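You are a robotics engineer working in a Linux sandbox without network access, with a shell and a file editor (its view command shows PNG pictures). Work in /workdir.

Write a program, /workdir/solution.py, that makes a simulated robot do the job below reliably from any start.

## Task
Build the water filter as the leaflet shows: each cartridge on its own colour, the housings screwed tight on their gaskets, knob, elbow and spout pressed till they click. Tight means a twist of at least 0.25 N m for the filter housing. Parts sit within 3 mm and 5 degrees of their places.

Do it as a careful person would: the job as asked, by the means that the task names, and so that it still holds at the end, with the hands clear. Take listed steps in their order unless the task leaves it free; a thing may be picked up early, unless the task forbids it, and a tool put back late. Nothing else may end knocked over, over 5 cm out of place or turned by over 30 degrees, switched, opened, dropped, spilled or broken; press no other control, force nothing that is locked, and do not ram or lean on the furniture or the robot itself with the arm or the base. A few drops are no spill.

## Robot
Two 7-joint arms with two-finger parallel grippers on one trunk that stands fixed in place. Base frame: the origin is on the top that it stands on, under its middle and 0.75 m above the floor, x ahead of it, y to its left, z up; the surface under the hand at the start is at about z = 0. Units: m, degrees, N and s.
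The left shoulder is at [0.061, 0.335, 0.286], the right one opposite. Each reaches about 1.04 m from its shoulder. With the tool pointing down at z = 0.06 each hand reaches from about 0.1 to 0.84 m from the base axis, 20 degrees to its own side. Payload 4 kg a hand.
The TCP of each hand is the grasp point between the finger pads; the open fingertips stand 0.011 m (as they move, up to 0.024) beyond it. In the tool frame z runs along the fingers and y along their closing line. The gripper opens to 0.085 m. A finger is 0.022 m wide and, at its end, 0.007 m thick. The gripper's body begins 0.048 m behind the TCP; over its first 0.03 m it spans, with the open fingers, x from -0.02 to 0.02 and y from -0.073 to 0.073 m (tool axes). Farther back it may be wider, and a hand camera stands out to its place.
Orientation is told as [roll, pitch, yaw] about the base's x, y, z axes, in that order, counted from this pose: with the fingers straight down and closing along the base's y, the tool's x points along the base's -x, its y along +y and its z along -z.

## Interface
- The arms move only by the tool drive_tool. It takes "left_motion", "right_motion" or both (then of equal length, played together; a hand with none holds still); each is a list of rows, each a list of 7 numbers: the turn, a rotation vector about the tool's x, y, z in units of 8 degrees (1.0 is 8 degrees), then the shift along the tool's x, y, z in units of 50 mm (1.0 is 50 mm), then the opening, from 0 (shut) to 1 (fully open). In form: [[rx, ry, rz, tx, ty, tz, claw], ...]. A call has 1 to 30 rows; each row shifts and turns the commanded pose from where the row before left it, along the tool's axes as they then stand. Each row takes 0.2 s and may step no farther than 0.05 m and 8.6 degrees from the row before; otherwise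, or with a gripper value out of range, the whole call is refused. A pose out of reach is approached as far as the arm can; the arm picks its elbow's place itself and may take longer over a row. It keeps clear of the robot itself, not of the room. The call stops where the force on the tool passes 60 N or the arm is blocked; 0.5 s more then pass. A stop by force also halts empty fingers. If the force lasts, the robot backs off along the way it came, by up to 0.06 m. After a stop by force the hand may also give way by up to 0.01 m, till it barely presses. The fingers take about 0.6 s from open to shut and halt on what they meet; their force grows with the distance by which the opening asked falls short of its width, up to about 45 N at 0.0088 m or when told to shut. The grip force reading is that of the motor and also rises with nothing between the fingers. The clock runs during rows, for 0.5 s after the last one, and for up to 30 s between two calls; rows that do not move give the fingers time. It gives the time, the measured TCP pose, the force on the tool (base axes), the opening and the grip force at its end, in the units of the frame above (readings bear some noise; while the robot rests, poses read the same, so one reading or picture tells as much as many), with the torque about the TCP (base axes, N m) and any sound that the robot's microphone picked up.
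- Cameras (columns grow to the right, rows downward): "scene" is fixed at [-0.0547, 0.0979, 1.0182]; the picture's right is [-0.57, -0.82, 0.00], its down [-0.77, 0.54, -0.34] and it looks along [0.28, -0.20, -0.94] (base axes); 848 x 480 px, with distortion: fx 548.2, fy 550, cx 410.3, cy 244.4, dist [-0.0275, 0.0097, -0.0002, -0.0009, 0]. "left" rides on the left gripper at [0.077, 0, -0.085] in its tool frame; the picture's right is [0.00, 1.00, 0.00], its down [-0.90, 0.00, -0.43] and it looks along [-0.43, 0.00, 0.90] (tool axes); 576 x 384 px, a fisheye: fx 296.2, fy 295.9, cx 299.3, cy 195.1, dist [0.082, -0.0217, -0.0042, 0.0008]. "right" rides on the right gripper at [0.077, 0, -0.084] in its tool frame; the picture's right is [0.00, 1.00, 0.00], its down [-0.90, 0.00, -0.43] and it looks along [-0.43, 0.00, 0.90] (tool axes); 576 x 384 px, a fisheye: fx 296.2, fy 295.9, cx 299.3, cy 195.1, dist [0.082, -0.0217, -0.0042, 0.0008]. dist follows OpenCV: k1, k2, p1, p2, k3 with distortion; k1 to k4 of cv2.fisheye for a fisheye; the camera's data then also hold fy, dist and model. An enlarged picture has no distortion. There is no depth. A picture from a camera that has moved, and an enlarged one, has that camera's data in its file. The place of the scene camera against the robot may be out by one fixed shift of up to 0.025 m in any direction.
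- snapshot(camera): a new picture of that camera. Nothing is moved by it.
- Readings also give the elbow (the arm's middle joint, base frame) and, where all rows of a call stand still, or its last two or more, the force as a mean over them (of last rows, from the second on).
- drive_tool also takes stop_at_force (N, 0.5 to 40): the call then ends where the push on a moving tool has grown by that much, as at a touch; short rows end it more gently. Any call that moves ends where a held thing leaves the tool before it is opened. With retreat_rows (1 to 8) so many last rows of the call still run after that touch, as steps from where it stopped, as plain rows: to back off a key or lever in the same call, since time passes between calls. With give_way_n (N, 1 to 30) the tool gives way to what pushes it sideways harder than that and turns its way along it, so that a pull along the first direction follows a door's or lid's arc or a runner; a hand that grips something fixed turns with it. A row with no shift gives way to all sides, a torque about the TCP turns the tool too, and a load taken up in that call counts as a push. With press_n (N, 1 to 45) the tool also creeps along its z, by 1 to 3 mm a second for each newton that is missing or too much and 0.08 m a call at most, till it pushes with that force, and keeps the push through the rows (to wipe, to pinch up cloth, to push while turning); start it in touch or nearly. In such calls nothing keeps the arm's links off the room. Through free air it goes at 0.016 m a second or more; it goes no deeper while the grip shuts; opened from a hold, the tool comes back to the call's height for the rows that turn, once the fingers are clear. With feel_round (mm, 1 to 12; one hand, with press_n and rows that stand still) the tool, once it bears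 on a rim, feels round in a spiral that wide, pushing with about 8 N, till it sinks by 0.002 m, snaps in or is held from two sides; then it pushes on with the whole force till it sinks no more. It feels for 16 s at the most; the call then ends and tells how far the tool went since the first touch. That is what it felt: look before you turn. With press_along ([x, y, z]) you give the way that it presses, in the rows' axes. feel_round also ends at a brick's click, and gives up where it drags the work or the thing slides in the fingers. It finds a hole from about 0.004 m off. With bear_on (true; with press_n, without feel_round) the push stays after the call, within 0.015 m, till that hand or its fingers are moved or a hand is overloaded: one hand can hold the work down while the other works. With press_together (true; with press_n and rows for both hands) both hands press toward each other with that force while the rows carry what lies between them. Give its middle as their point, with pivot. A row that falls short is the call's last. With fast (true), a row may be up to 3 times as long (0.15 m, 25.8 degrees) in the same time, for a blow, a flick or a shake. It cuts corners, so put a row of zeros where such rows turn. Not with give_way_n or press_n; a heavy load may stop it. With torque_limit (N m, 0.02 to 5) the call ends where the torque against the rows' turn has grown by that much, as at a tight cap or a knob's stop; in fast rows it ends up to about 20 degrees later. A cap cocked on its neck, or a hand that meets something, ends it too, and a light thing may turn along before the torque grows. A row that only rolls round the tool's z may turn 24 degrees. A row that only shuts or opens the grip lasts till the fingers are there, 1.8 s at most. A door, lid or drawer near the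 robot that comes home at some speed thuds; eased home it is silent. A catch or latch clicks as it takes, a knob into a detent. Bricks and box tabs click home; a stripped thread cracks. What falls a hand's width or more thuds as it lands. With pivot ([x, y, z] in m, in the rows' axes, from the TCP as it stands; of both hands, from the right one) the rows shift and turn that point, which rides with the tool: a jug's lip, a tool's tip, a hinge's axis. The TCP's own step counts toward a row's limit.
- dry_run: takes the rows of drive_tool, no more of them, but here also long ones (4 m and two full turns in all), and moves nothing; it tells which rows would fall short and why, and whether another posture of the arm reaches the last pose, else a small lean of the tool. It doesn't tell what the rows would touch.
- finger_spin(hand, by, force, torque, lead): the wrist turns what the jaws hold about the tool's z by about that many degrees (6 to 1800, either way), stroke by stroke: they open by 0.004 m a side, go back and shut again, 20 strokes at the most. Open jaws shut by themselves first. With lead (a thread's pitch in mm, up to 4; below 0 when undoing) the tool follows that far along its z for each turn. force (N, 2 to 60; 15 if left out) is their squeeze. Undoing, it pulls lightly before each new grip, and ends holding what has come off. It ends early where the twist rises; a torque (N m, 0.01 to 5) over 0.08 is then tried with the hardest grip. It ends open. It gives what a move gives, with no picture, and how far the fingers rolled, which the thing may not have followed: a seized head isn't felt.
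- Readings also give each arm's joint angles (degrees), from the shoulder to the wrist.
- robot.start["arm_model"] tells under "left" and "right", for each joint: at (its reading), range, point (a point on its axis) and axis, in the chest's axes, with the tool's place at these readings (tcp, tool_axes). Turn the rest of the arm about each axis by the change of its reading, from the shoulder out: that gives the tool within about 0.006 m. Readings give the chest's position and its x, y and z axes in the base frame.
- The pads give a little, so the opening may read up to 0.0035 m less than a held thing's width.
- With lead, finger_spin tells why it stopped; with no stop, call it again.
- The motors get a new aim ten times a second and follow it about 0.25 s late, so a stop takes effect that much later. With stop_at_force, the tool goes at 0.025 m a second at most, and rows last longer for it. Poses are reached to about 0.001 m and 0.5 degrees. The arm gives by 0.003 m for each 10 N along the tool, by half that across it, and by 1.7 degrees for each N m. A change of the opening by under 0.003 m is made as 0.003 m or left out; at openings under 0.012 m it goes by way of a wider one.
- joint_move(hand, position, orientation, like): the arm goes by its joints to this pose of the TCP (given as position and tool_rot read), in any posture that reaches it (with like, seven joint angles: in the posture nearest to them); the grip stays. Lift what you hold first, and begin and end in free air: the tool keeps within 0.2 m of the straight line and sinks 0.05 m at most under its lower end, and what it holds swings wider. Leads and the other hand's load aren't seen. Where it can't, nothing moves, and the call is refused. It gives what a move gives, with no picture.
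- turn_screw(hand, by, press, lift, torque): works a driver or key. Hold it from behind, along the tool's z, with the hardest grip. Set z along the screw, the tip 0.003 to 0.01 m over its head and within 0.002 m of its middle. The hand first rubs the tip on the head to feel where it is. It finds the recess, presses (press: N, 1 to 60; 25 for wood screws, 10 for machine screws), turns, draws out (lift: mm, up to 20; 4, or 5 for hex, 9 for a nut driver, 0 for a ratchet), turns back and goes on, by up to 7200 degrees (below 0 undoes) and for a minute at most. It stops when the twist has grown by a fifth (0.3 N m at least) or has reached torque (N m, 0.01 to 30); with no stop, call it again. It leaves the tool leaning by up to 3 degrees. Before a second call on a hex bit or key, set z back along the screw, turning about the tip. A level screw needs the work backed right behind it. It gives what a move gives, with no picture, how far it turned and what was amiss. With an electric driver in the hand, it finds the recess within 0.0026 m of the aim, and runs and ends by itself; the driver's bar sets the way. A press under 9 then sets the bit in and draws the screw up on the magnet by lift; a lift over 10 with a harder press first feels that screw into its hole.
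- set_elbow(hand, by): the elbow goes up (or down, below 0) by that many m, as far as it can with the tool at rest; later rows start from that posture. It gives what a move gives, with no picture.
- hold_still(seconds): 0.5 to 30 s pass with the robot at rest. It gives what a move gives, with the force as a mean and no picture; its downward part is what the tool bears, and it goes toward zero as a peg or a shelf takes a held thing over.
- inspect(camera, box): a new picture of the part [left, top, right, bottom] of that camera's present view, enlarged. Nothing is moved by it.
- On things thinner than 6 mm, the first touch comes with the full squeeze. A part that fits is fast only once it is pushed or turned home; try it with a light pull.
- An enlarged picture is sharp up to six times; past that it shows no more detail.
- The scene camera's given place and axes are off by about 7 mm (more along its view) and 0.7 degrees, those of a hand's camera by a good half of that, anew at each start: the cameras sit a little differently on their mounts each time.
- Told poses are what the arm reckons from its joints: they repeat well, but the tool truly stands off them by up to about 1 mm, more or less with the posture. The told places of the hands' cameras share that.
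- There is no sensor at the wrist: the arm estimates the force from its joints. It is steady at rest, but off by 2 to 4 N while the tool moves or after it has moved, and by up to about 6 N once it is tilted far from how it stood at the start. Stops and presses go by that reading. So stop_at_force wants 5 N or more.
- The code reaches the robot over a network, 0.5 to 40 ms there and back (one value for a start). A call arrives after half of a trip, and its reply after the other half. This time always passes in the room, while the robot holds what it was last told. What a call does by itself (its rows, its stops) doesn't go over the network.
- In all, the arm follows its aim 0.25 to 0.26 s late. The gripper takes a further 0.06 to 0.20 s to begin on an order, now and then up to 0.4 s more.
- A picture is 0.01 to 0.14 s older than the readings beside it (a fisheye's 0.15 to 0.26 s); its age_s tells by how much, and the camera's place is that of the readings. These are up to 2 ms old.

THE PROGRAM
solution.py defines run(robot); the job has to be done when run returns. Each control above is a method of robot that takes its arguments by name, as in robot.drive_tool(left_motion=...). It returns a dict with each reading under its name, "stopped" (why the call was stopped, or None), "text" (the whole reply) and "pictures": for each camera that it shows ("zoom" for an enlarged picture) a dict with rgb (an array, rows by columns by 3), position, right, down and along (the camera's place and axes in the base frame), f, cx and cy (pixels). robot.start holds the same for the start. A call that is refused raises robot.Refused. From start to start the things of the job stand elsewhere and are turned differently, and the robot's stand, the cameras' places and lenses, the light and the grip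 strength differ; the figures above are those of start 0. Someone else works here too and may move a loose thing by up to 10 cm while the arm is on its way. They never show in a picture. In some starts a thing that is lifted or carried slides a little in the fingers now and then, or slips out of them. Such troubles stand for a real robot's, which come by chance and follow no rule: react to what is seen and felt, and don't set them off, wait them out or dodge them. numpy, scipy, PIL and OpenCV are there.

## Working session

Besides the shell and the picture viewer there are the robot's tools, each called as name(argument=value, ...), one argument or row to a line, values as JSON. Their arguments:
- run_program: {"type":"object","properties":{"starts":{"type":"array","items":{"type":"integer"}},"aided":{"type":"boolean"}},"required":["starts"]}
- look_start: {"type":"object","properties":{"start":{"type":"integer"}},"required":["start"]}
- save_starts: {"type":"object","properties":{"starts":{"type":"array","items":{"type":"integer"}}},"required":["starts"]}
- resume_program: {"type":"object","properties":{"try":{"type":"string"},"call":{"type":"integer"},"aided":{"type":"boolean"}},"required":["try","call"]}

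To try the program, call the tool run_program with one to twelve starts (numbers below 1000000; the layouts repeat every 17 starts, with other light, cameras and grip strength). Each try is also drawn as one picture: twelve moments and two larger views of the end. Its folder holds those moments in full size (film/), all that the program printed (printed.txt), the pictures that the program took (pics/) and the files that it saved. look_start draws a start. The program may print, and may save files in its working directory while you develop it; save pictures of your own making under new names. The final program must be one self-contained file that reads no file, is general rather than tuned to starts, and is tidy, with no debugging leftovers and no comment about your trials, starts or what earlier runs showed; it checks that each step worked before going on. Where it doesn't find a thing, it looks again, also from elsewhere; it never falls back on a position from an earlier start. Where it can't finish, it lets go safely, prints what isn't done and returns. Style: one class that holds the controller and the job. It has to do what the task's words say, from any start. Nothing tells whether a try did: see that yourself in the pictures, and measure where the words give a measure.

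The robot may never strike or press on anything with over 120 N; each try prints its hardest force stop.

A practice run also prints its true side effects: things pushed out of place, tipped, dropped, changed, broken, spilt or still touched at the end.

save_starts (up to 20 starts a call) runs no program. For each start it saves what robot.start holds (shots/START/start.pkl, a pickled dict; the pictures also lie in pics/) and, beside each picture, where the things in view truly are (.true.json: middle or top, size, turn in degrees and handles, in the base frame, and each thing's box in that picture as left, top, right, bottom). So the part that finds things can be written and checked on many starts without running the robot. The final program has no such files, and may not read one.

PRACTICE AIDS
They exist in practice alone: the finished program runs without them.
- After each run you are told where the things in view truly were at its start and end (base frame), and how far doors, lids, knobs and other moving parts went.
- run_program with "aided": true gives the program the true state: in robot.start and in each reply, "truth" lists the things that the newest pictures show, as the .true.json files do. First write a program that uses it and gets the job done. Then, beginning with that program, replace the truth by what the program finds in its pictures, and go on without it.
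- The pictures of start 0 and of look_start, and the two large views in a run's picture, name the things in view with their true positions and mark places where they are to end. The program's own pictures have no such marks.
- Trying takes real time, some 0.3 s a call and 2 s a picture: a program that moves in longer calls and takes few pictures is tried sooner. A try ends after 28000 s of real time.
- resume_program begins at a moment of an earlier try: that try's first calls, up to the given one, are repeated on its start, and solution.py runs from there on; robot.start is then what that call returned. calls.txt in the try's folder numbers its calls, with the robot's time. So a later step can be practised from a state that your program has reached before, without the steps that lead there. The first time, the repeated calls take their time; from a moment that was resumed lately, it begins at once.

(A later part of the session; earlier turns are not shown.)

View /workdir/pics/a.png

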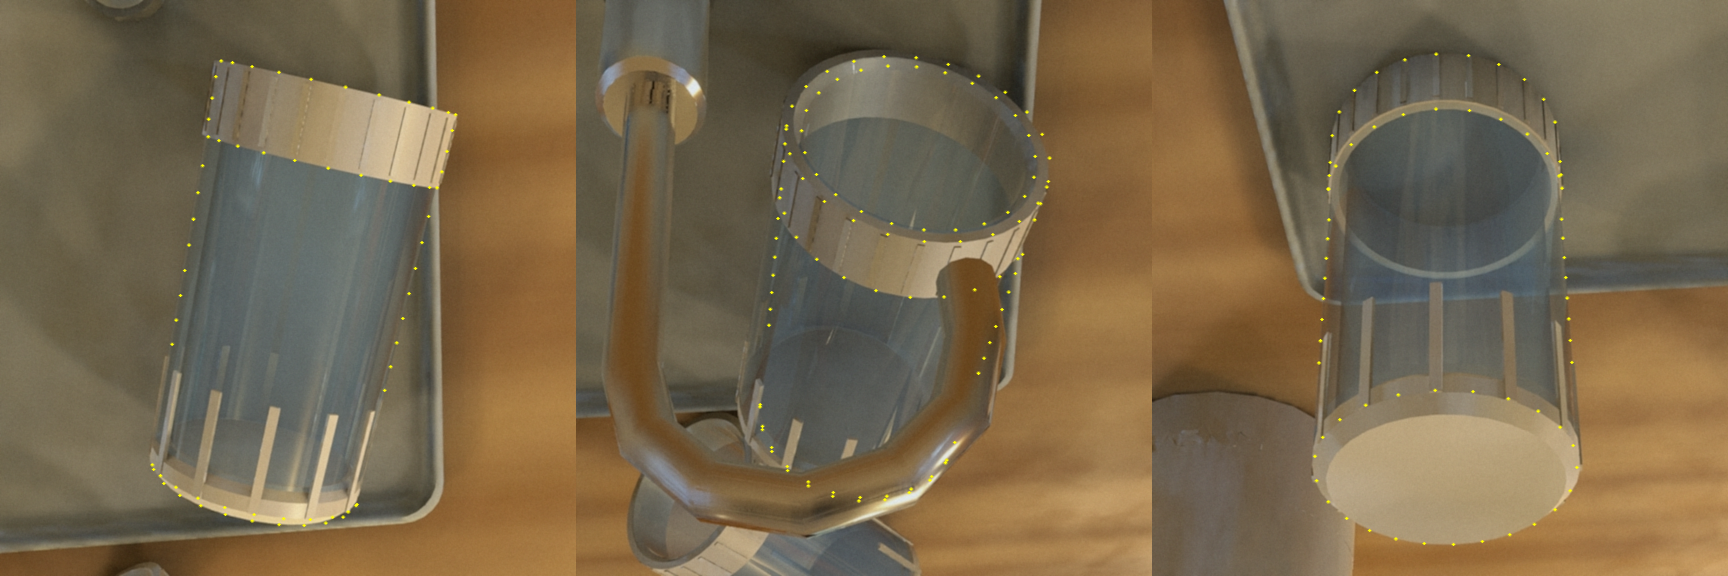

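```bash
cd /workdir && ls && wc -l src/* dev/*.py && cat src/a_geom.py
```

```text
all.txt
dev
lst.py
pics
runs
shots
solution.py
src
start0
  157 src/a_geom.py
  201 src/b_wire.py
  159 src/c_parts.py
   29 dev/cal.py
   63 dev/core0.py
   35 dev/det.py
   13 dev/e1.py
   21 dev/e2.py
   35 dev/e3.py
   48 dev/e4.py
   26 dev/e5.py
   15 dev/fing.py
   21 dev/g1.py
   34 dev/g2.py
   56 dev/lib0.py
   49 dev/lib1.py
    8 dev/mock0.py
   13 dev/mont.py
   11 dev/t1.py
   50 dev/tools.py
   63 dev/vis.py
 1107 total
"""Builds the water filter of the leaflet with two arms and their hand cameras.

Things are found by matching wire models to the edges in enlarged pictures. Each grasp is planned
for reach and clearance at both ends, and each part is measured in the fingers before it is fitted.
Poses are 4 x 4 matrices, lengths are in m and angles in degrees.
"""
from types import SimpleNamespace as Record

import cv2
import numpy as np
from scipy.spatial import cKDTree
from scipy.spatial.transform import Rotation

inv, norm = np.linalg.inv, np.linalg.norm
X, Y, Z = np.eye(3)
HANDS = ("left", "right")


# ---------------------------------------------------------------- geometry

def shift(x=0.0, y=0.0, z=0.0):
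    """Translations; the arguments may be arrays."""
    xyz = np.stack(np.broadcast_arrays(x, y, z), -1)
    pose = np.tile(np.eye(4), xyz.shape[:-1] + (1, 1))
    pose[..., :3, 3] = xyz
    return pose


def turn(axis, degrees):
    """Rotations about an axis; the angle may be an array."""
    vectors = np.radians(degrees)[..., None] * np.asarray(axis, float)
    pose = np.tile(np.eye(4), vectors.shape[:-1] + (1, 1))
    pose[..., :3, :3] = Rotation.from_rotvec(vectors.reshape(-1, 3)).as_matrix().reshape(vectors.shape + (3,))
    return pose


def frame(position, axes):
    pose = shift(*position)
    pose[:3, :3] = axes
    return pose


def moved(pose, step):
    """The pose shifted by step[:3] and turned about its own origin by the rotation vector step[3:]."""
    return frame(pose[:3, 3] + step[:3], Rotation.from_rotvec(step[3:]).as_matrix() @ pose[:3, :3])


def apply(pose, points):
    return np.asarray(points, float) @ np.swapaxes(pose[..., :3, :3], -1, -2) + (
        pose[..., None, :3, 3] if np.ndim(points) > 1 else pose[..., :3, 3])


def rotation_between(a, b):
    """The rotation vector, in degrees and in a's axes, that turns a into b."""
    return Rotation.from_matrix(a[:3, :3].T @ b[:3, :3]).as_rotvec(degrees=True)


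def distance(a, b):
    return norm(a[..., :3, 3] - b[..., :3, 3], axis=-1)


def lean(pose):
    """The angle between a pose's z axis and the vertical."""
    return np.degrees(np.arccos(np.clip(pose[..., 2, 2], -1, 1)))


def heading(vector):
    return np.degrees(np.arctan2(vector[..., 1], vector[..., 0]))


def wrap(degrees):
    return (degrees + 180) % 360 - 180


DOWN = turn(Y, 180)


# ---------------------------------------------------------------- arm kinematics

def arm_layout(model, chest):
    """Shoulder place, link lengths and joint senses, from the arm stretched out at zero angles."""
    pose, points, axes = chest, [], []
    for point, axis, at in zip(model["point"], model["axis"], model["at"]):
        points.append(apply(pose, point))
        axes.append(pose[:3, :3] @ axis)
        pose = pose @ shift(*point) @ turn(np.array(axis) / norm(axis), -at) @ inv(shift(*point))
    heights = [points[1][2], points[3][2], points[5][2], apply(pose, model["tcp"])[2]]
    return Record(shoulder=np.array([*points[0][:2], heights[0]]), links=np.diff(heights),
                  sense=np.sign([axis[2 - i % 2] for i, axis in enumerate(axes)]),
                  limits=np.array(model["range"], float))


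def arm_forward(arm, joints):
    """The elbow, wrist and tool poses at these joint angles."""
    angles = np.moveaxis(np.asarray(joints) * arm.sense, -1, 0)
    elbow = shift(*arm.shoulder) @ turn(Z, angles[0]) @ turn(Y, angles[1]) @ shift(z=arm.links[0])
    wrist = elbow @ turn(Z, angles[2]) @ turn(Y, angles[3]) @ shift(z=arm.links[1])
    tool = wrist @ turn(Z, angles[4]) @ turn(Y, angles[5]) @ shift(z=arm.links[2]) @ turn(Z, angles[6] + 180)
    return elbow, wrist, tool


def arm_inverse(arm, tool):
    """Elbow-up joint angles for tool poses, and by how many degrees they keep off limits and singularities."""
    upper, fore, hand = arm.links
    span = tool[..., :3, 3] - hand * tool[..., :3, 2] - arm.shoulder
    radius = np.hypot(span[..., 0], span[..., 1])
    bend = np.arccos(np.clip((norm(span, axis=-1) ** 2 - upper ** 2 - fore ** 2) / (2 * upper * fore), -1, 1))
    lift = np.arctan2(radius, span[..., 2]) - np.arctan2(fore * np.sin(bend), upper + fore * np.cos(bend))
    swing, bend, lift = heading(span), np.degrees(bend), np.degrees(lift)
    rest = np.swapaxes(turn(Z, swing) @ turn(Y, lift + bend), -1, -2) @ tool @ turn(Z, 180)
    twist, flex = heading(rest[..., :3, 2]), lean(rest)
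    roll = np.degrees(np.arctan2(rest[..., 2, 1], -rest[..., 2, 0]))
    joints = np.stack([swing, lift, 0 * swing, bend, twist, flex, roll], -1) * arm.sense
    room = np.minimum(joints - arm.limits[:, 0], arm.limits[:, 1] - joints)
    room[..., [0, 4, 6]] -= [25, 50, 12]
    return joints, np.minimum(room.min(-1), np.minimum(bend - 20, flex - 12))


def fingertip(opening):
    """How far the fingertips stand beyond the TCP at this opening."""
    return np.sqrt(0.0571 ** 2 - (opening / 2 - 0.0049) ** 2) - 0.0325


# ---------------------------------------------------------------- pictures

def make_view(picture, camera):
    """An enlarged (pinhole) picture. Its veil holds, for each pixel, the depth beyond which nothing shows."""
    rgb = picture["rgb"].astype(np.float32)
    log = np.log(cv2.GaussianBlur(rgb, (0, 0), 0.9) + 0.25 * rgb.mean() + 1)
    veil = np.pad(np.full(np.subtract(rgb.shape[:2], 6), 9, np.float32), 3)
    return Record(rgb=rgb, log=log, veil=veil, maps={}, camera=camera, f=picture["f"],
                  centre=np.array([picture["cx"], picture["cy"]]))


def hide_behind(view, pose, pieces):
    """Adds convex pieces to the view's veil."""
    for piece in pieces:
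        depth = apply(inv(view.camera) @ pose, piece)[:, 2]
        if depth.min() > 0.02:
            outline = cv2.convexHull(pixels(view, apply(pose, piece)).astype(np.int32))
            covered = cv2.fillConvexPoly(np.zeros(view.veil.shape, np.uint8), outline, 1) > 0
            view.veil[covered] = np.minimum(view.veil[covered], depth.max() + 0.002)


def camera_pose(picture):
    axes = np.array([picture["right"], picture["down"], picture["along"]]).T
    return frame(picture["position"], Rotation.from_matrix(axes).as_matrix())


def pixels(view, points):
    local = apply(inv(view.camera), points)
    return view.centre + view.f * local[..., :2] / np.maximum(local[..., 2:], 1e-3)


def sample(image, at):
    at = at.astype(np.float32)
    return cv2.remap(image, at[..., 0], at[..., 1], cv2.INTER_LINEAR, borderMode=cv2.BORDER_REPLICATE)
```

```bash
cd /workdir && cat src/b_wire.py
```

```text
# ---------------------------------------------------------------- wire models
# A model has one row per edge point: place, tangent, the normals of the two faces that meet there,
# and a radius. A row without faces always shows.
# A row with a radius stands for the outline of a rounded edge or tube about that place.

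def wire(places, tangents, face_a, face_b, radius):
    rows = np.column_stack(np.broadcast_arrays(places, tangents, face_a, face_b))
    return np.vstack([np.column_stack([rows, np.full(len(rows), r)]) for r in np.unique([radius, -radius])])


def ring(z, radius, up=1, out=1, count=24, rounding=0.0):
    """A circle about z, between a flat face that looks up or down and a wall that looks out or in."""
    radial = turn(Z, np.arange(count) * 360 / count)[:, :3, 0]
    return wire(z * Z + radius * radial, np.cross(Z, radial), up * Z, out * radial, rounding)


def edge(a, b, face_a, face_b, count=8, rounding=0.0):
    a, way = np.array(a, float), np.subtract(b, a)
    return wire(a + np.outer(np.arange(0.5, count) / count, way), way / norm(way), face_a, face_b, rounding)


def tube(a, b, radius, count=8):
    return edge(a, b, 0 * Z, 0 * Z, count, radius)


def rectangle(x, y, z, up=1, count=8, rounding=0.0):
    """The four level edges of a block with these half widths."""
    return np.vstack([placed(turn(Z, 90 * k), edge((a, -b, z), (a, b, z), up * Z, X, count, rounding))
                      for k, (a, b) in enumerate(2 * [(x, y), (y, x)])])


def placed(pose, *models):
    model = np.vstack(models)
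    model[:, :3] = apply(pose, model[:, :3])
    model[:, 3:12] = (model[:, 3:12].reshape(-1, 3) @ pose[:3, :3].T).reshape(-1, 9)
    return model


def project(view, model, poses):
    """How a model's points show in a view, for poses in the camera's frame."""
    model, poses = model.astype(poses.dtype), poses.reshape(-1, 4, 4)
    back, origin = poses[:, :3, :3].transpose(0, 2, 1), poses[:, None, :3, 3]
    points, tangents = model[:, :3] @ back + origin, model[:, 3:6] @ back
    eye = -(origin @ poses[:, :3, :3])[:, 0]
    seen = np.zeros(points.shape[:2], bool)
    for normals in (model[:, 6:9], model[:, 9:12]):
        seen |= eye @ normals.T > (model[:, :3] * normals).sum(1)
    seen |= ~model[:, 6:12].any(1)
    rounded = model[:, 12] != 0
    if rounded.any():
        side = np.cross(tangents[:, rounded], points[:, rounded])
        size = np.sqrt(np.maximum((side * side).sum(-1) - model[rounded, 12] ** 2, 1e-8))
        side *= (np.sign(model[rounded, 12]) / size)[..., None]
        points[:, rounded] += side * abs(model[rounded, 12:])
        side = side @ poses[:, :3, :3]
        seen[:, rounded] = np.minimum(*((side * model[rounded, k:k + 3]).sum(-1) for k in (6, 9))) > -0.05
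    depth = np.maximum(points[..., 2], 0.01)
    flat = points[..., :2] / depth[..., None]
    at = flat * view.f + view.centre.astype(poses.dtype)
    height, width = view.rgb.shape[:2]
    cells = (np.clip(at[..., 1] + 0.5, 0, height - 1).astype(np.int32) * width
             + np.clip(at[..., 0] + 0.5, 0, width - 1).astype(np.int32))
    return Record(at=at, tangents=tangents[..., :2] - flat * tangents[..., 2:], depth=depth, cells=cells,
                  facing=seen, seen=seen & (depth < view.veil.take(cells)))


def nearest_edges(view, at, normals, span):
    """Along each normal, the offset in pixels of the best edge within span, and how distinct it is (0 to 1)."""
    steps = np.arange(-np.ceil(span) - 1.5, np.ceil(span) + 2, 0.5)
    lines = at[:, None] + steps[:, None] * normals[:, None]
    aside = (normals[:, ::-1] * [1.5, -1.5])[:, None]
    profile = sum(sample(view.log, lines + k * aside) for k in (-1, 0, 1)) / 3
    slope = norm(profile[:, 2:] - profile[:, :-2], axis=2)
    before, peak, after, steps = slope[:, :-2], slope[:, 1:-1], slope[:, 2:], steps[2:-2]
    merit = (peak >= before) * (peak > after) * np.minimum(peak, 0.12) * np.exp(-(steps / span) ** 2)
    best = np.arange(len(at)), merit.argmax(1)
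    bulge = np.minimum(before - 2 * peak + after, -1e-9)[best]
    offsets = steps[best[1]] + 0.25 * (before - after)[best] / bulge
    return offsets, (merit[best] > 0) * np.clip((peak[best] - 0.012) / 0.025, 0, 1)


def adjust(sights, place, sigma, spans):
    """Fits unknowns to the edges in pictures.

    sights lists pairs of view and model; place(unknowns) gives each model's pose in its camera's frame;
    sigma tells how far each unknown may stray from zero; spans are the search widths, round by round.
    """
    sigma = np.maximum(np.asarray(sigma, float), 1e-7)
    unknowns = np.zeros(len(sigma))
    for span in spans:
        poses = np.array([place(unknowns + step) for step in 1e-6 * np.eye(len(sigma) + 1, len(sigma), -1)])
        slopes, offsets, weights, widths = [], [], [], []
        for index, (view, model) in enumerate(sights):
            shown = project(view, model, poses[:, index])
            use = np.flatnonzero(shown.seen[0])
            if len(use) < 8:
                continue
            at, tangents = shown.at[:, use], shown.tangents[0, use]
            normals = tangents[:, ::-1] * [1, -1] / (norm(tangents, axis=1, keepdims=True) + 1e-9)
            width = max(np.broadcast_to(span, len(sights))[index] * view.f / np.median(shown.depth[0, use]), 2.0)
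            offset, weight = nearest_edges(view, at[0], normals, width)
            slopes.append(((at[1:] - at[0]) * normals).sum(-1).T / 1e-6)
            offsets.append(offset)
            weights.append(weight)
            widths.append(np.full(len(use), width))
        if not slopes:
            break
        slopes, offsets, weights, widths = map(np.concatenate, (slopes, offsets, weights, widths))
        step = np.zeros(len(sigma))
        for part in (1, 0.7, 0.5, 0.35, 0.25, 0.25):
            trust = weights / (1 + ((offsets - slopes @ step) / (part * widths)) ** 2) ** 2 / (0.4 * widths) ** 2
            step = np.linalg.solve(slopes.T @ (trust[:, None] * slopes) + np.diag(sigma ** -2),
                                   slopes.T @ (trust * offsets) - unknowns / sigma ** 2)
        unknowns += step
    return unknowns


def edge_map(view, reach):
    """For twelve directions, how much more than its surroundings each pixel lies near an edge that runs so."""
    if "gaps" not in view.maps:
        dx, dy = (cv2.Sobel(view.log, cv2.CV_32F, k, 1 - k, scale=125) for k in (1, 0))
        along = np.degrees(np.arctan2(2 * (dx * dy).sum(2), (dx * dx - dy * dy).sum(2))) / 2 + 90
        on_edge = cv2.Canny(dx.astype(np.int16), dy.astype(np.int16), 22, 40, L2gradient=True) > 0
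        view.maps["gaps"] = [cv2.distanceTransform(np.uint8(~(on_edge & (abs(wrap(2 * (along - angle))) < 34))),
                                                   cv2.DIST_L2, 3) for angle in np.arange(7.5, 180, 15)]
    if reach not in view.maps:
        near = [np.maximum(1 - (gap / reach) ** 2, 0) for gap in view.maps["gaps"]]
        view.maps[reach] = np.array([layer - cv2.blur(layer, (6 * reach + 25,) * 2) for layer in near])
    return view.maps[reach]


def match(views, model, poses, slack, gain=None):
    """For many poses, the mean gain of the model's points: by default, for lying within slack of an edge."""
    poses = poses.reshape(-1, 4, 4)
    middles = apply(poses, model[:, :3].mean(0))
    hits, count, whole = np.zeros((3, len(poses)))
    for view in views:
        inside = np.flatnonzero((abs(pixels(view, middles) - len(view.veil) / 2) < 0.6 * len(view.veil)).all(1))
        if not len(inside):
            continue
        reach = int(np.clip(slack * view.f / np.median(norm(middles[inside] - view.camera[:3, 3], axis=1)), 2, 30))
        for batch in np.array_split(inside, 1 + len(inside) * len(model) // 50000):
            shown = project(view, model, (inv(view.camera) @ poses[batch]).astype(np.float32))
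            if gain:
                gains = gain(view, shown)
            else:
                way = np.arctan2(shown.tangents[..., 1], shown.tangents[..., 0]) * (12 / np.pi) + 24
                gains = edge_map(view, reach).take(way.astype(np.int32) % 12 * view.veil.size + shown.cells)
            hits[batch] += (shown.seen * gains).sum(1)
            count[batch] += shown.seen.sum(1)
            whole[batch] = np.maximum(whole[batch], shown.facing.sum(1))
    return hits / np.maximum(count, 0.8 * whole + 0.01)


def contrast(weights, need, *pairs):
    """A test that a mix of log red, green and blue is higher by need on one model than on its partner."""
    model = np.vstack([pair[side] for side in (0, 1) for pair in pairs])

    def gain(view, shown):
        if weights not in view.maps:
            view.maps[weights] = view.log @ np.float32(weights)
        inner, outer = np.split(view.maps[weights].take(shown.cells), 2, axis=1)
        shown.seen, shown.facing = (np.logical_and(*np.split(mask, 2, axis=1)) for mask in (shown.seen, shown.facing))
        return np.clip((inner - outer) / need, -0.5, 1)

    return lambda views, poses: match(views, model, poses, 0, gain)


def likeness(views, kind, pose):
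    """How well the pictures show the part at this pose."""
    painted = np.prod([np.clip(1.3 * test(views, pose)[0], 0, 1) for test in kind.contrasts])
    return match(views, kind.wires, pose, 0.002)[0] * painted


def refine(views, model, pose, sigma, span):
    """The pose, fitted to the edges. It may stray by sigma: three lengths and three angles, in base axes."""
    middle = shift(*model[:, :3].mean(0))

    def pose_at(step):
        return moved(pose @ middle, step) @ inv(middle)

    return pose_at(adjust([(view, model) for view in views],
                          lambda step: [inv(view.camera) @ pose_at(step) for view in views],
                          [*sigma[:3], *np.radians(sigma[3:])], np.geomspace(span, 0.0005, 7)))


def search(views, kind, poses, step):
    """The distinct likely poses of a part, starting from a grid of poses, as (score, pose) with the best first."""
    for test in kind.contrasts:
        poses = poses[test(views, poses) > 0.3]
    for every, keep in ((7, 20000), (1, 1500)):
        poses = poses[np.argsort(-match(views, kind.wires[::every], poses, step))[:keep]]
    found = []
    while len(poses) and len(found) < 14:
        pose = refine(views, kind.wires, poses[0], (0.01, 0.01, 0.003, 0.5, 0.5, 10), 1.2 * step)
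        found.append((likeness(views, kind, pose), pose))
        alike = poses[:, :3, 2 if kind.round else 1] @ poses[0, :3, 2 if kind.round else 1] > 0.8
        poses = poses[~(alike & (distance(poses, poses[0]) < 0.02))]
    return sorted(found, key=lambda entry: -entry[0])
```

```bash
cd /workdir && cat src/c_parts.py; cat dev/r.sh; cat dev/tools.py; cat dev/det.py
```

```text
# ---------------------------------------------------------------- the parts and the gripper
# A part's frame has its origin under its foot and z along its axis. Nose and nozzle point along y.

NECKS = [shift(x, -0.028) for x in (-0.088, 0.0, 0.088)]
INLET, STEM, OUTLET = shift(-0.110, 0.042), shift(0.044, 0.042), shift(0.110, 0.042)
DECK, RIM = 0.030, 0.046
THREAD_START, THREAD_END, PITCH = 0.042, 0.033, 0.003
FULL_OPENING = 0.085


def lattice(low, high, step=0.003):
    axes = [np.linspace(a, b, 1 + int(np.ceil(abs(b - a) / step))) for a, b in zip(low, high)]
    return np.stack(np.meshgrid(*axes), -1).reshape(-1, 3)


def rod(radius, low, high, step=0.003):
    points = lattice((-radius, -radius, low), (radius, radius, high), step)
    points[:, :2] *= radius / np.maximum(norm(points[:, :2], axis=1, keepdims=True), radius)
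    return points


def gripper_pieces(opening):
    """The hand as convex clouds of points, in the tool frame."""
    inner, tip = opening / 2, fingertip(opening)
    finger = [lattice((-0.011, inner, tip - 0.005), (0.011, inner + 0.007, tip), 0.008),
              lattice((-0.011, inner, tip - 0.038), (0.011, inner + 0.013, tip - 0.005), 0.012),
              lattice((-0.018, inner + 0.008, tip - 0.07), (0.018, inner + 0.032, tip - 0.042), 0.014)]
    body = [lattice((-0.021, -0.072, -0.095), (0.021, 0.072, -0.049), 0.018),
            lattice((0.035, -0.018, -0.125), (0.103, 0.018, -0.08), 0.02),
            lattice((0.04, -0.05, -0.19), (0.095, 0.05, -0.135), 0.03), rod(0.05, -0.33, -0.08, 0.03)]
    return finger + [piece * [1, -1, 1] for piece in finger] + body


def grasps(width, lows, pitches, spins, offset=0.0):
    """Tool poses in a part's frame, a row of spins for each style. The pads end at the height low."""
    return np.array([shift(y=offset, z=low + 0.008 * np.cos(tilt) + 0.011 * abs(np.sin(tilt))) @ turn(Z, spins)
                     @ turn(Y, np.degrees(tilt)) @ DOWN @ shift(z=0.008 - fingertip(width))
                     for low in lows for tilt in np.radians(pitches)])


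def finger_wires():
    """The edges of the fully open finger pads that a hand's own camera sees."""
    lines = [((0.011, 0.049, -0.025), (0.011, 0.049, 0.006)), ((0.011, 0.0439, -0.025), (0.011, 0.0439, 0.006)),
             ((-0.011, 0.0425, -0.02), (-0.011, 0.0425, 0.006)), ((-0.006, 0.0425, 0.0111), (0.006, 0.0425, 0.0111)),
             ((0.011, 0.0444, -0.0264), (0.011, 0.0485, -0.0264)), ((0.0098, 0.044, 0.00926), (0.0098, 0.048, 0.00926))]
    pad = np.vstack([edge(a, b, X, X, 12) for a, b in lines])
    return [placed(np.diag([1, -1, 1, 1]), pad), pad]


def base_wires():
    necks = [placed(neck, ring(0.045, 0.0186, out=-1), ring(0.0462, 0.0233, count=12), ring(0.0488, 0.0051, count=8))
             for neck in NECKS]
    return np.vstack([*necks, rectangle(0.136, 0.061, 0.026, count=20, rounding=0.004),
                      placed(INLET, ring(0.046, 0.0118, count=16)), placed(STEM, ring(0.043, 0.0103, count=8)),
                      placed(OUTLET, ring(0.0485, 0.013, count=8), ring(0.0467, 0.0073, count=8))])


def elbow_wires():
    corner = edge((0.007, 0.007, 0.022), (0.007, 0.007, 0.036), X, Y, 6, 0.002)
    nose = placed(shift(z=0.029) @ turn(X, -90), tube((0, 0, 0.010), (0, 0, 0.021), 0.0073, 6),
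                  ring(0.0216, 0.0073, count=16), ring(0.0256, 0.005, count=12))
    return np.vstack([nose, *(placed(turn(Z, 90 * k), corner) for k in range(4)),
                      rectangle(0.007, 0.007, 0.036, 1, 6, 0.002), rectangle(0.007, 0.007, 0.022, -1, 6, 0.002)])


def spout_wires():
    bends = apply(shift(y=0.025, z=0.110) @ turn(X, np.arange(0, -181, -30)), (0, -0.025, 0))
    return np.vstack([tube((0, 0, 0.022), (0, 0, 0.047), 0.0095, 6), ring(0.0485, 0.0095, count=16),
                      tube((0, 0, 0.052), bends[0], 0.0044, 12),
                      *(tube(a, b, 0.0044, 3) for a, b in zip(bends, bends[1:]))])


def housing_wires():
    return np.vstack([ring(0, 0.028, up=-1), ring(0.014, 0.028), tube((0, 0, 0.002), (0, 0, 0.072), 0.0277, 10),
                      ring(0.0953, 0.0277, up=0, count=24), ring(0.0995, 0.0248, out=0)])


def lying(height, *turns):
    return [shift(z=height) @ turn(axis, angle) for axis, angle in turns]


ROUND, ACROSS = np.arange(0, 360, 10), np.array([90, 270])
UPRIGHT = shift()
LIGHT, DARK, RED, BLUE = (0.3, 0.4, 0.3), (-0.3, -0.4, -0.3), (1, -1, 0), (-1, 0, 1)
FINGERS = finger_wires()
BASE = Record(
    name="base", round=False, wires=base_wires(), rests=[UPRIGHT],
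    contrasts=[contrast(DARK, 0.4, *((placed(neck, ring(0.04, 0.009, count=2)), placed(neck, ring(DECK, 0.04, count=2)))
                                     for neck in NECKS)),
               contrast(BLUE, 0.3, [placed(INLET, ring(RIM, r, count=4)) for r in (0.0095, 0.022)])],
    pieces=[lattice((-0.14, -0.065, 0), (0.14, 0.065, DECK)), apply(STEM, rod(0.0105, DECK, 0.056)),
            *(apply(neck, rod(0.024, DECK, 0.05)) for neck in NECKS),
            *(apply(port, rod(0.0135, DECK, 0.05)) for port in (INLET, OUTLET))])
ELBOW = Record(
    name="elbow", round=False, width=0.018, wires=elbow_wires(),
    rests=[UPRIGHT, *lying(0.009, (Y, 90), (Y, -90), (X, 90)), *lying(0.038, (Y, 180))],
    contrasts=[contrast(BLUE, 0.3, [tube((0, -0.005, 0.029), (0, 0.019, 0.029), r, 2) for r in (0.003, 0.018)])],
    pieces=[rod(0.007, 0, 0.02), lattice((-0.009, -0.009, 0.02), (0.009, 0.026, 0.038))],
    grasps=grasps(0.018, [0.021], np.arange(-54, 55, 6), ACROSS))
KNOB = Record(
    name="knob", round=True, width=0.026, rests=[UPRIGHT, *lying(0.013, (Y, 90))],
    wires=np.vstack([ring(0.0205, 0.0119, rounding=0.001), ring(0, 0.013, up=-1),
                     tube((0, 0, 0.002), (0, 0, 0.018), 0.013, 5)]),
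    contrasts=[contrast(DARK, 0.3, [ring(0.011, r, 0, 0, 6) for r in (0.007, 0.024)])],
    pieces=[rod(0.013, 0, 0.022)],
    grasps=grasps(0.026, [0.008], np.arange(-54, 55, 6), ROUND))
GASKET = Record(
    name="gasket", round=True, width=0.0065, rests=[shift(z=0.008), UPRIGHT],
    wires=np.vstack([ring(0.0015 + up * 0.0013, 0.0264 + out * 0.0019, up, out, 36, 0.0002)
                     for up in (1, -1) for out in (1, -1)]),
    contrasts=[contrast(RED, 0.25, [ring(0.002, r, 0, 0, 8) for r in (0.0264, 0.035)])],
    pieces=[rod(0.0285, 0, 0.003)],
    grasps=(turn(Z, ROUND) @ shift(y=0.0252, z=0.0006 + fingertip(0.0065)) @ DOWN)[None])
CARTRIDGE = Record(
    name="cartridge", round=True, width=0.035, rests=[UPRIGHT, *lying(0.0175, (Y, 90))],
    wires=np.vstack([ring(0.085, 0.0175), ring(0.085, 0.0055, out=0, count=12), ring(0, 0.0175, up=-1),
                     tube((0, 0, 0.002), (0, 0, 0.083), 0.0175)]),
    contrasts=[], pieces=[rod(0.0175, 0, 0.05), rod(0.0175, 0.05, 0.085)],
    grasps=grasps(0.035, [0.058], np.arange(-72, 73, 8), ROUND))
HOUSING = Record(
    name="housing", round=True, width=0.0553, wires=housing_wires(), rests=[UPRIGHT, *lying(0.028, (Y, 90))],
    contrasts=[contrast(LIGHT, 0.2, [ring(z, 0.028, 0, count=9) for z in (0.009, 0.03)],
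                        [ring(0.1, r, out=0, count=8) for r in (0.019, 0.036)]),
               contrast(BLUE, 0.1, [tube((0, 0, 0.015), (0, 0, 0.07), r, 3) for r in (0.017, 0.038)])],
    pieces=[rod(0.028, 0, 0.06), rod(0.028, 0.06, 0.1)],
    grasps=grasps(0.0553, [0.072, 0.055], np.arange(-88, 89, 8), ROUND))
SPOUT = Record(
    name="spout", round=False, width=0.009, wires=spout_wires(), contrasts=[],
    rests=[turn(X, -3), *lying(0.0095, (Y, 92.5), (Y, -92.5))],
    pieces=[rod(0.0095, 0, 0.049), rod(0.0045, 0.049, 0.11), lattice((-0.0045, -0.0045, 0.11), (0.0045, 0.0545, 0.14))],
    grasps=grasps(0.009, [0.075], np.arange(-30, 31, 6), ACROSS, offset=0.004))


def body(kind, pose):
    return apply(pose, np.vstack(kind.pieces))


def middle(kind, pose):
    return apply(pose, kind.wires[:, :3].mean(0))


def clashes(kind, pose, things):
    """Whether the part would reach well into one of the things."""
    core = apply(pose, np.vstack([(piece[::7] + piece.mean(0)) / 2 for piece in kind.pieces]))
    return any(cKDTree(core).query(body(thing.kind, thing.pose), distance_upper_bound=0.003)[0].min() < 0.003
               for thing in things if norm(middle(thing.kind, thing.pose) - middle(kind, pose)) < 0.25)


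def rest_poses(kind, rests, places, step):
    """The part in each of these ways of resting, with its middle over each place and turned all ways."""
    poses = []
    for rest in rests:
        centred = shift(*-middle(kind, rest)[:2]) @ rest
        size = norm(apply(centred, kind.wires[:, :3])[:, :2], axis=1).max()
        count = 1 if kind.round and lean(rest) % 180 == 0 else 8 + int(4.5 * size / step)
        poses.append(shift(*places.T)[:, None] @ (turn(Z, np.arange(count) * 360 / count) @ centred))
    return np.concatenate([batch.reshape(-1, 4, 4) for batch in poses])
#!/bin/bash
cd /workdir; cat src/[a-d]_*.py dev/tools.py $1 > /tmp/_t.py; shift; python3 /tmp/_t.py "$@"
import pickle,json,glob,sys,os
np.set_printoptions(precision=4,suppress=True,linewidth=200)
def load(run):
    V=pickle.load(open(f'{run}/views.pkl','rb')); out=[]
    for f,v in zip(sorted(glob.glob(f'{run}/pics/*_zoom.png')),V):
        j=json.load(open(f[:-4]+'.json')); j['rgb']=cv2.imread(f)[:,:,::-1]
        w=make_view(j,v['read']@v.get('mount',v['nominal'])); w.file=f; w.info=v; w.tool=v['read']; w.hand=v['hand']; hide_behind(w,w.tool,gripper_pieces(v['opening'])); out.append(w)
    return out
def draw(view,model,pose,im=None,col=(0,255,255),r=12):
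    im=view.rgb[:,:,::-1].astype(np.uint8).copy() if im is None else im
    p=project(view,model,inv(view.camera)@pose); at,seen=p.at,p.seen
    for u in at[0][seen[0]]: cv2.circle(im,(int(u[0]*16),int(u[1]*16)),r,col,-1,cv2.LINE_AA,4)
    return im
def sheet(ims,nc,sc=1,out='pics/a.png'):
    ims=[cv2.resize(i,None,fx=sc,fy=sc,interpolation=cv2.INTER_AREA) for i in ims]
    ims+= [ims[0]*0]*(-len(ims)%nc)
    cv2.imwrite(out,np.vstack([np.hstack(ims[i:i+nc]) for i in range(0,len(ims),nc)]))
def onplane(view,u,pose,axis,val):
    c=inv(pose)@view.camera; d=c[:3,:3]@np.append((np.array(u,float)-view.centre)/view.f,1)
    return c[:3,3]+d*(val-c[axis,3])/d[axis]
def truth(s):
    th={}
    for c in ('scene','left','right'):
        for o in json.load(open(f'/workdir/shots/{s}/pics/000_{c}.true.json'))['things']: th[(o['name'],tuple(o['centre']))]=o
    return list(th.values())
def told(f,corr=np.zeros(6)):
    j=json.load(open(f[:-4]+'.json')); j['rgb']=cv2.imread(f)[:,:,::-1]
    v=make_view(j,camera_pose(j)@moved(np.eye(4),corr)); v.file=f; return v
def fitdims(views,build,g,pose,psig,free,spans,gsig=0.002):
    """build(g)->model ; pose may be list per view"""
    K=list(free); x=np.zeros(6+len(K)); sig=np.r_[np.maximum(psig,1e-7),[gsig]*len(K)]
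    def M(x): return build({**g,**{k:g[k]+d for k,d in zip(K,x[6:])}}),moved(pose,x[:6])
    for span in spans:
        J,O,W,S=[],[],[],[]
        ms=[M(x+e) for e in 1e-6*np.eye(len(x)+1,len(x),-1)]
        for v in views:
            pr=[(q.at,q.tangents,q.depth,q.seen) for q in (project(v,m,inv(v.camera)@p) for m,p in ms)]
            at,t,d,seen=[a[0] for a in pr[0]]; u=np.flatnonzero(seen)
            if getattr(v,'mask',None) is not None: u=u[v.mask[at[u,1].astype(int),at[u,0].astype(int)]==0]
            if len(u)<5: continue
            n=t[u,::-1]*[1,-1]/norm(t[u],axis=1,keepdims=True); w=max(span*v.f/np.median(d[u]),2)
            o,wt=nearest_edges(v,at[u],n,w)
            J.append(np.array([((p[0][0][u]-at[u])*n).sum(1)/1e-6 for p in pr[1:]]).T); O.append(o); W.append(wt); S.append(np.full(len(u),w))
        J,O,W,S=map(np.concatenate,(J,O,W,S)); st=np.zeros(len(x))
        for part in (1,.7,.5,.35,.25,.25):
            tr=W/(1+((O-J@st)/(part*S))**2)**2/(0.4*S)**2
            st=np.linalg.solve(J.T@(tr[:,None]*J)+np.diag(sig**-2),J.T@(tr*O)-x/sig**2)
        x+=st
    print('share %.2f'%np.mean((W>.2)&(abs(O-J@st)<.6*S)),'pose',(x[:3]*1e3).round(2),np.degrees(x[3:6]).round(2),{k:round(float(g[k]+d)*1e3,2) for k,d in zip(K,x[6:])})
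    return M(x)
import time
M=pickle.load(open('dev/mounts.pkl','rb'))
ims=[]
for run,s in [(f'runs/011_start{s}',s) for s in (0,8,11,15)]+[(f'runs/012_start{s}',s) for s in (18,21,26,29)]:
    V=load(run); T=truth(s%17)
    for h,idx in (('right',(1,2)),('left',(5,6))):
        if (s,h) not in M:
            FV=[V[i] for i in idx]; T0=FV[0].tool
            for v in FV: v.veil[3:-3,3:-3]=9
            g=T0@shift(*lattice([-.012]*3,[.012]*3,.001).T); g=g[sum(match([v],m[::2],g,.0012) for v,m in zip(FV,FINGERS)).argmax()]
            g=refine(FV,np.vstack(FINGERS),g,(.002,.002,.002,.01,.01,.01),.001); N=FV[0].info['nominal']
            M[s,h]=np.r_[(inv(N)@inv(g)@T0@N)[:3,3],0,0,0]
    for v in V:
        if (s,v.hand) in M: v.camera=v.camera@moved(np.eye(4),M[s,v.hand])
        for y in (-.33,.33): hide_behind(v,shift(.06,y),[rod(.05,0,.03,.02),rod(.05,.03,.12,.02)])
    R,Lf,B=([0,3],[4],[9]) if s<17 else ([0,1,4],[5],[14])
    im=None; line=''; things=[Record(kind=Record(pieces=[rod(.047,0,.15,.004)],wires=ring(0,.01)),pose=shift(.06,-.33))]
    for kind,vi,lo,hi,step,n,nr in ((BASE,B,(.15,-.35),(.5,.05),.008,1,1),(GASKET,Lf,(.05,-.05),(.45,.45),.004,3,2),(CARTRIDGE,Lf,(.05,-.05),(.45,.45),.004,3,1),(KNOB,R,(-.05,-.75),(.45,-.2),.004,1,1),(ELBOW,R,(-.05,-.75),(.45,-.2),.004,1,1),(HOUSING,R,(-.05,-.75),(.45,-.2),.005,3,1),(HOUSING,R,(-.05,-.75),(.45,-.2),.005,3,2),(SPOUT,R,(-.05,-.75),(.45,-.2),.005,1,1)):
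        t=time.time(); W=[V[i] for i in vi]
        P=rest_poses(kind,kind.rests[(kind is HOUSING)*(nr-1):nr],lattice((*lo,.003),(*hi,.003),step),step); r=search(W,kind,P,step)
        cs=np.array([o['centre'] for o in T if o['name'].endswith(kind.name)])
        mid=np.vstack(kind.pieces); mid=(mid.min(0)+mid.max(0))/2
        d=lambda p: norm((cs-apply(p,mid))[:,:2],axis=1).min() if len(cs) else 0
        line+=f' {kind.name[:3]} '; k=0
        for a,p in r:
            if clashes(kind,p,things): continue
            ok=a>.25 and sum(x.kind is kind for x in things)<n
            line+='%d%s,'%(100*a,'' if d(p)<.012 else 'x')
            if not ok: break
            things.append(Record(kind=kind,pose=p))
            if kind in (HOUSING,SPOUT,ELBOW): im=draw(V[R[1]],kind.wires,p,im,r=20)
            for v in V: hide_behind(v,p,kind.pieces)
    print(s,line); ims.append(im)
    pickle.dump([(x.kind.name,x.pose) for x in things[1:]],open(f'dev/things{s}.pkl','wb'))
sheet(ims,4,.75)
```

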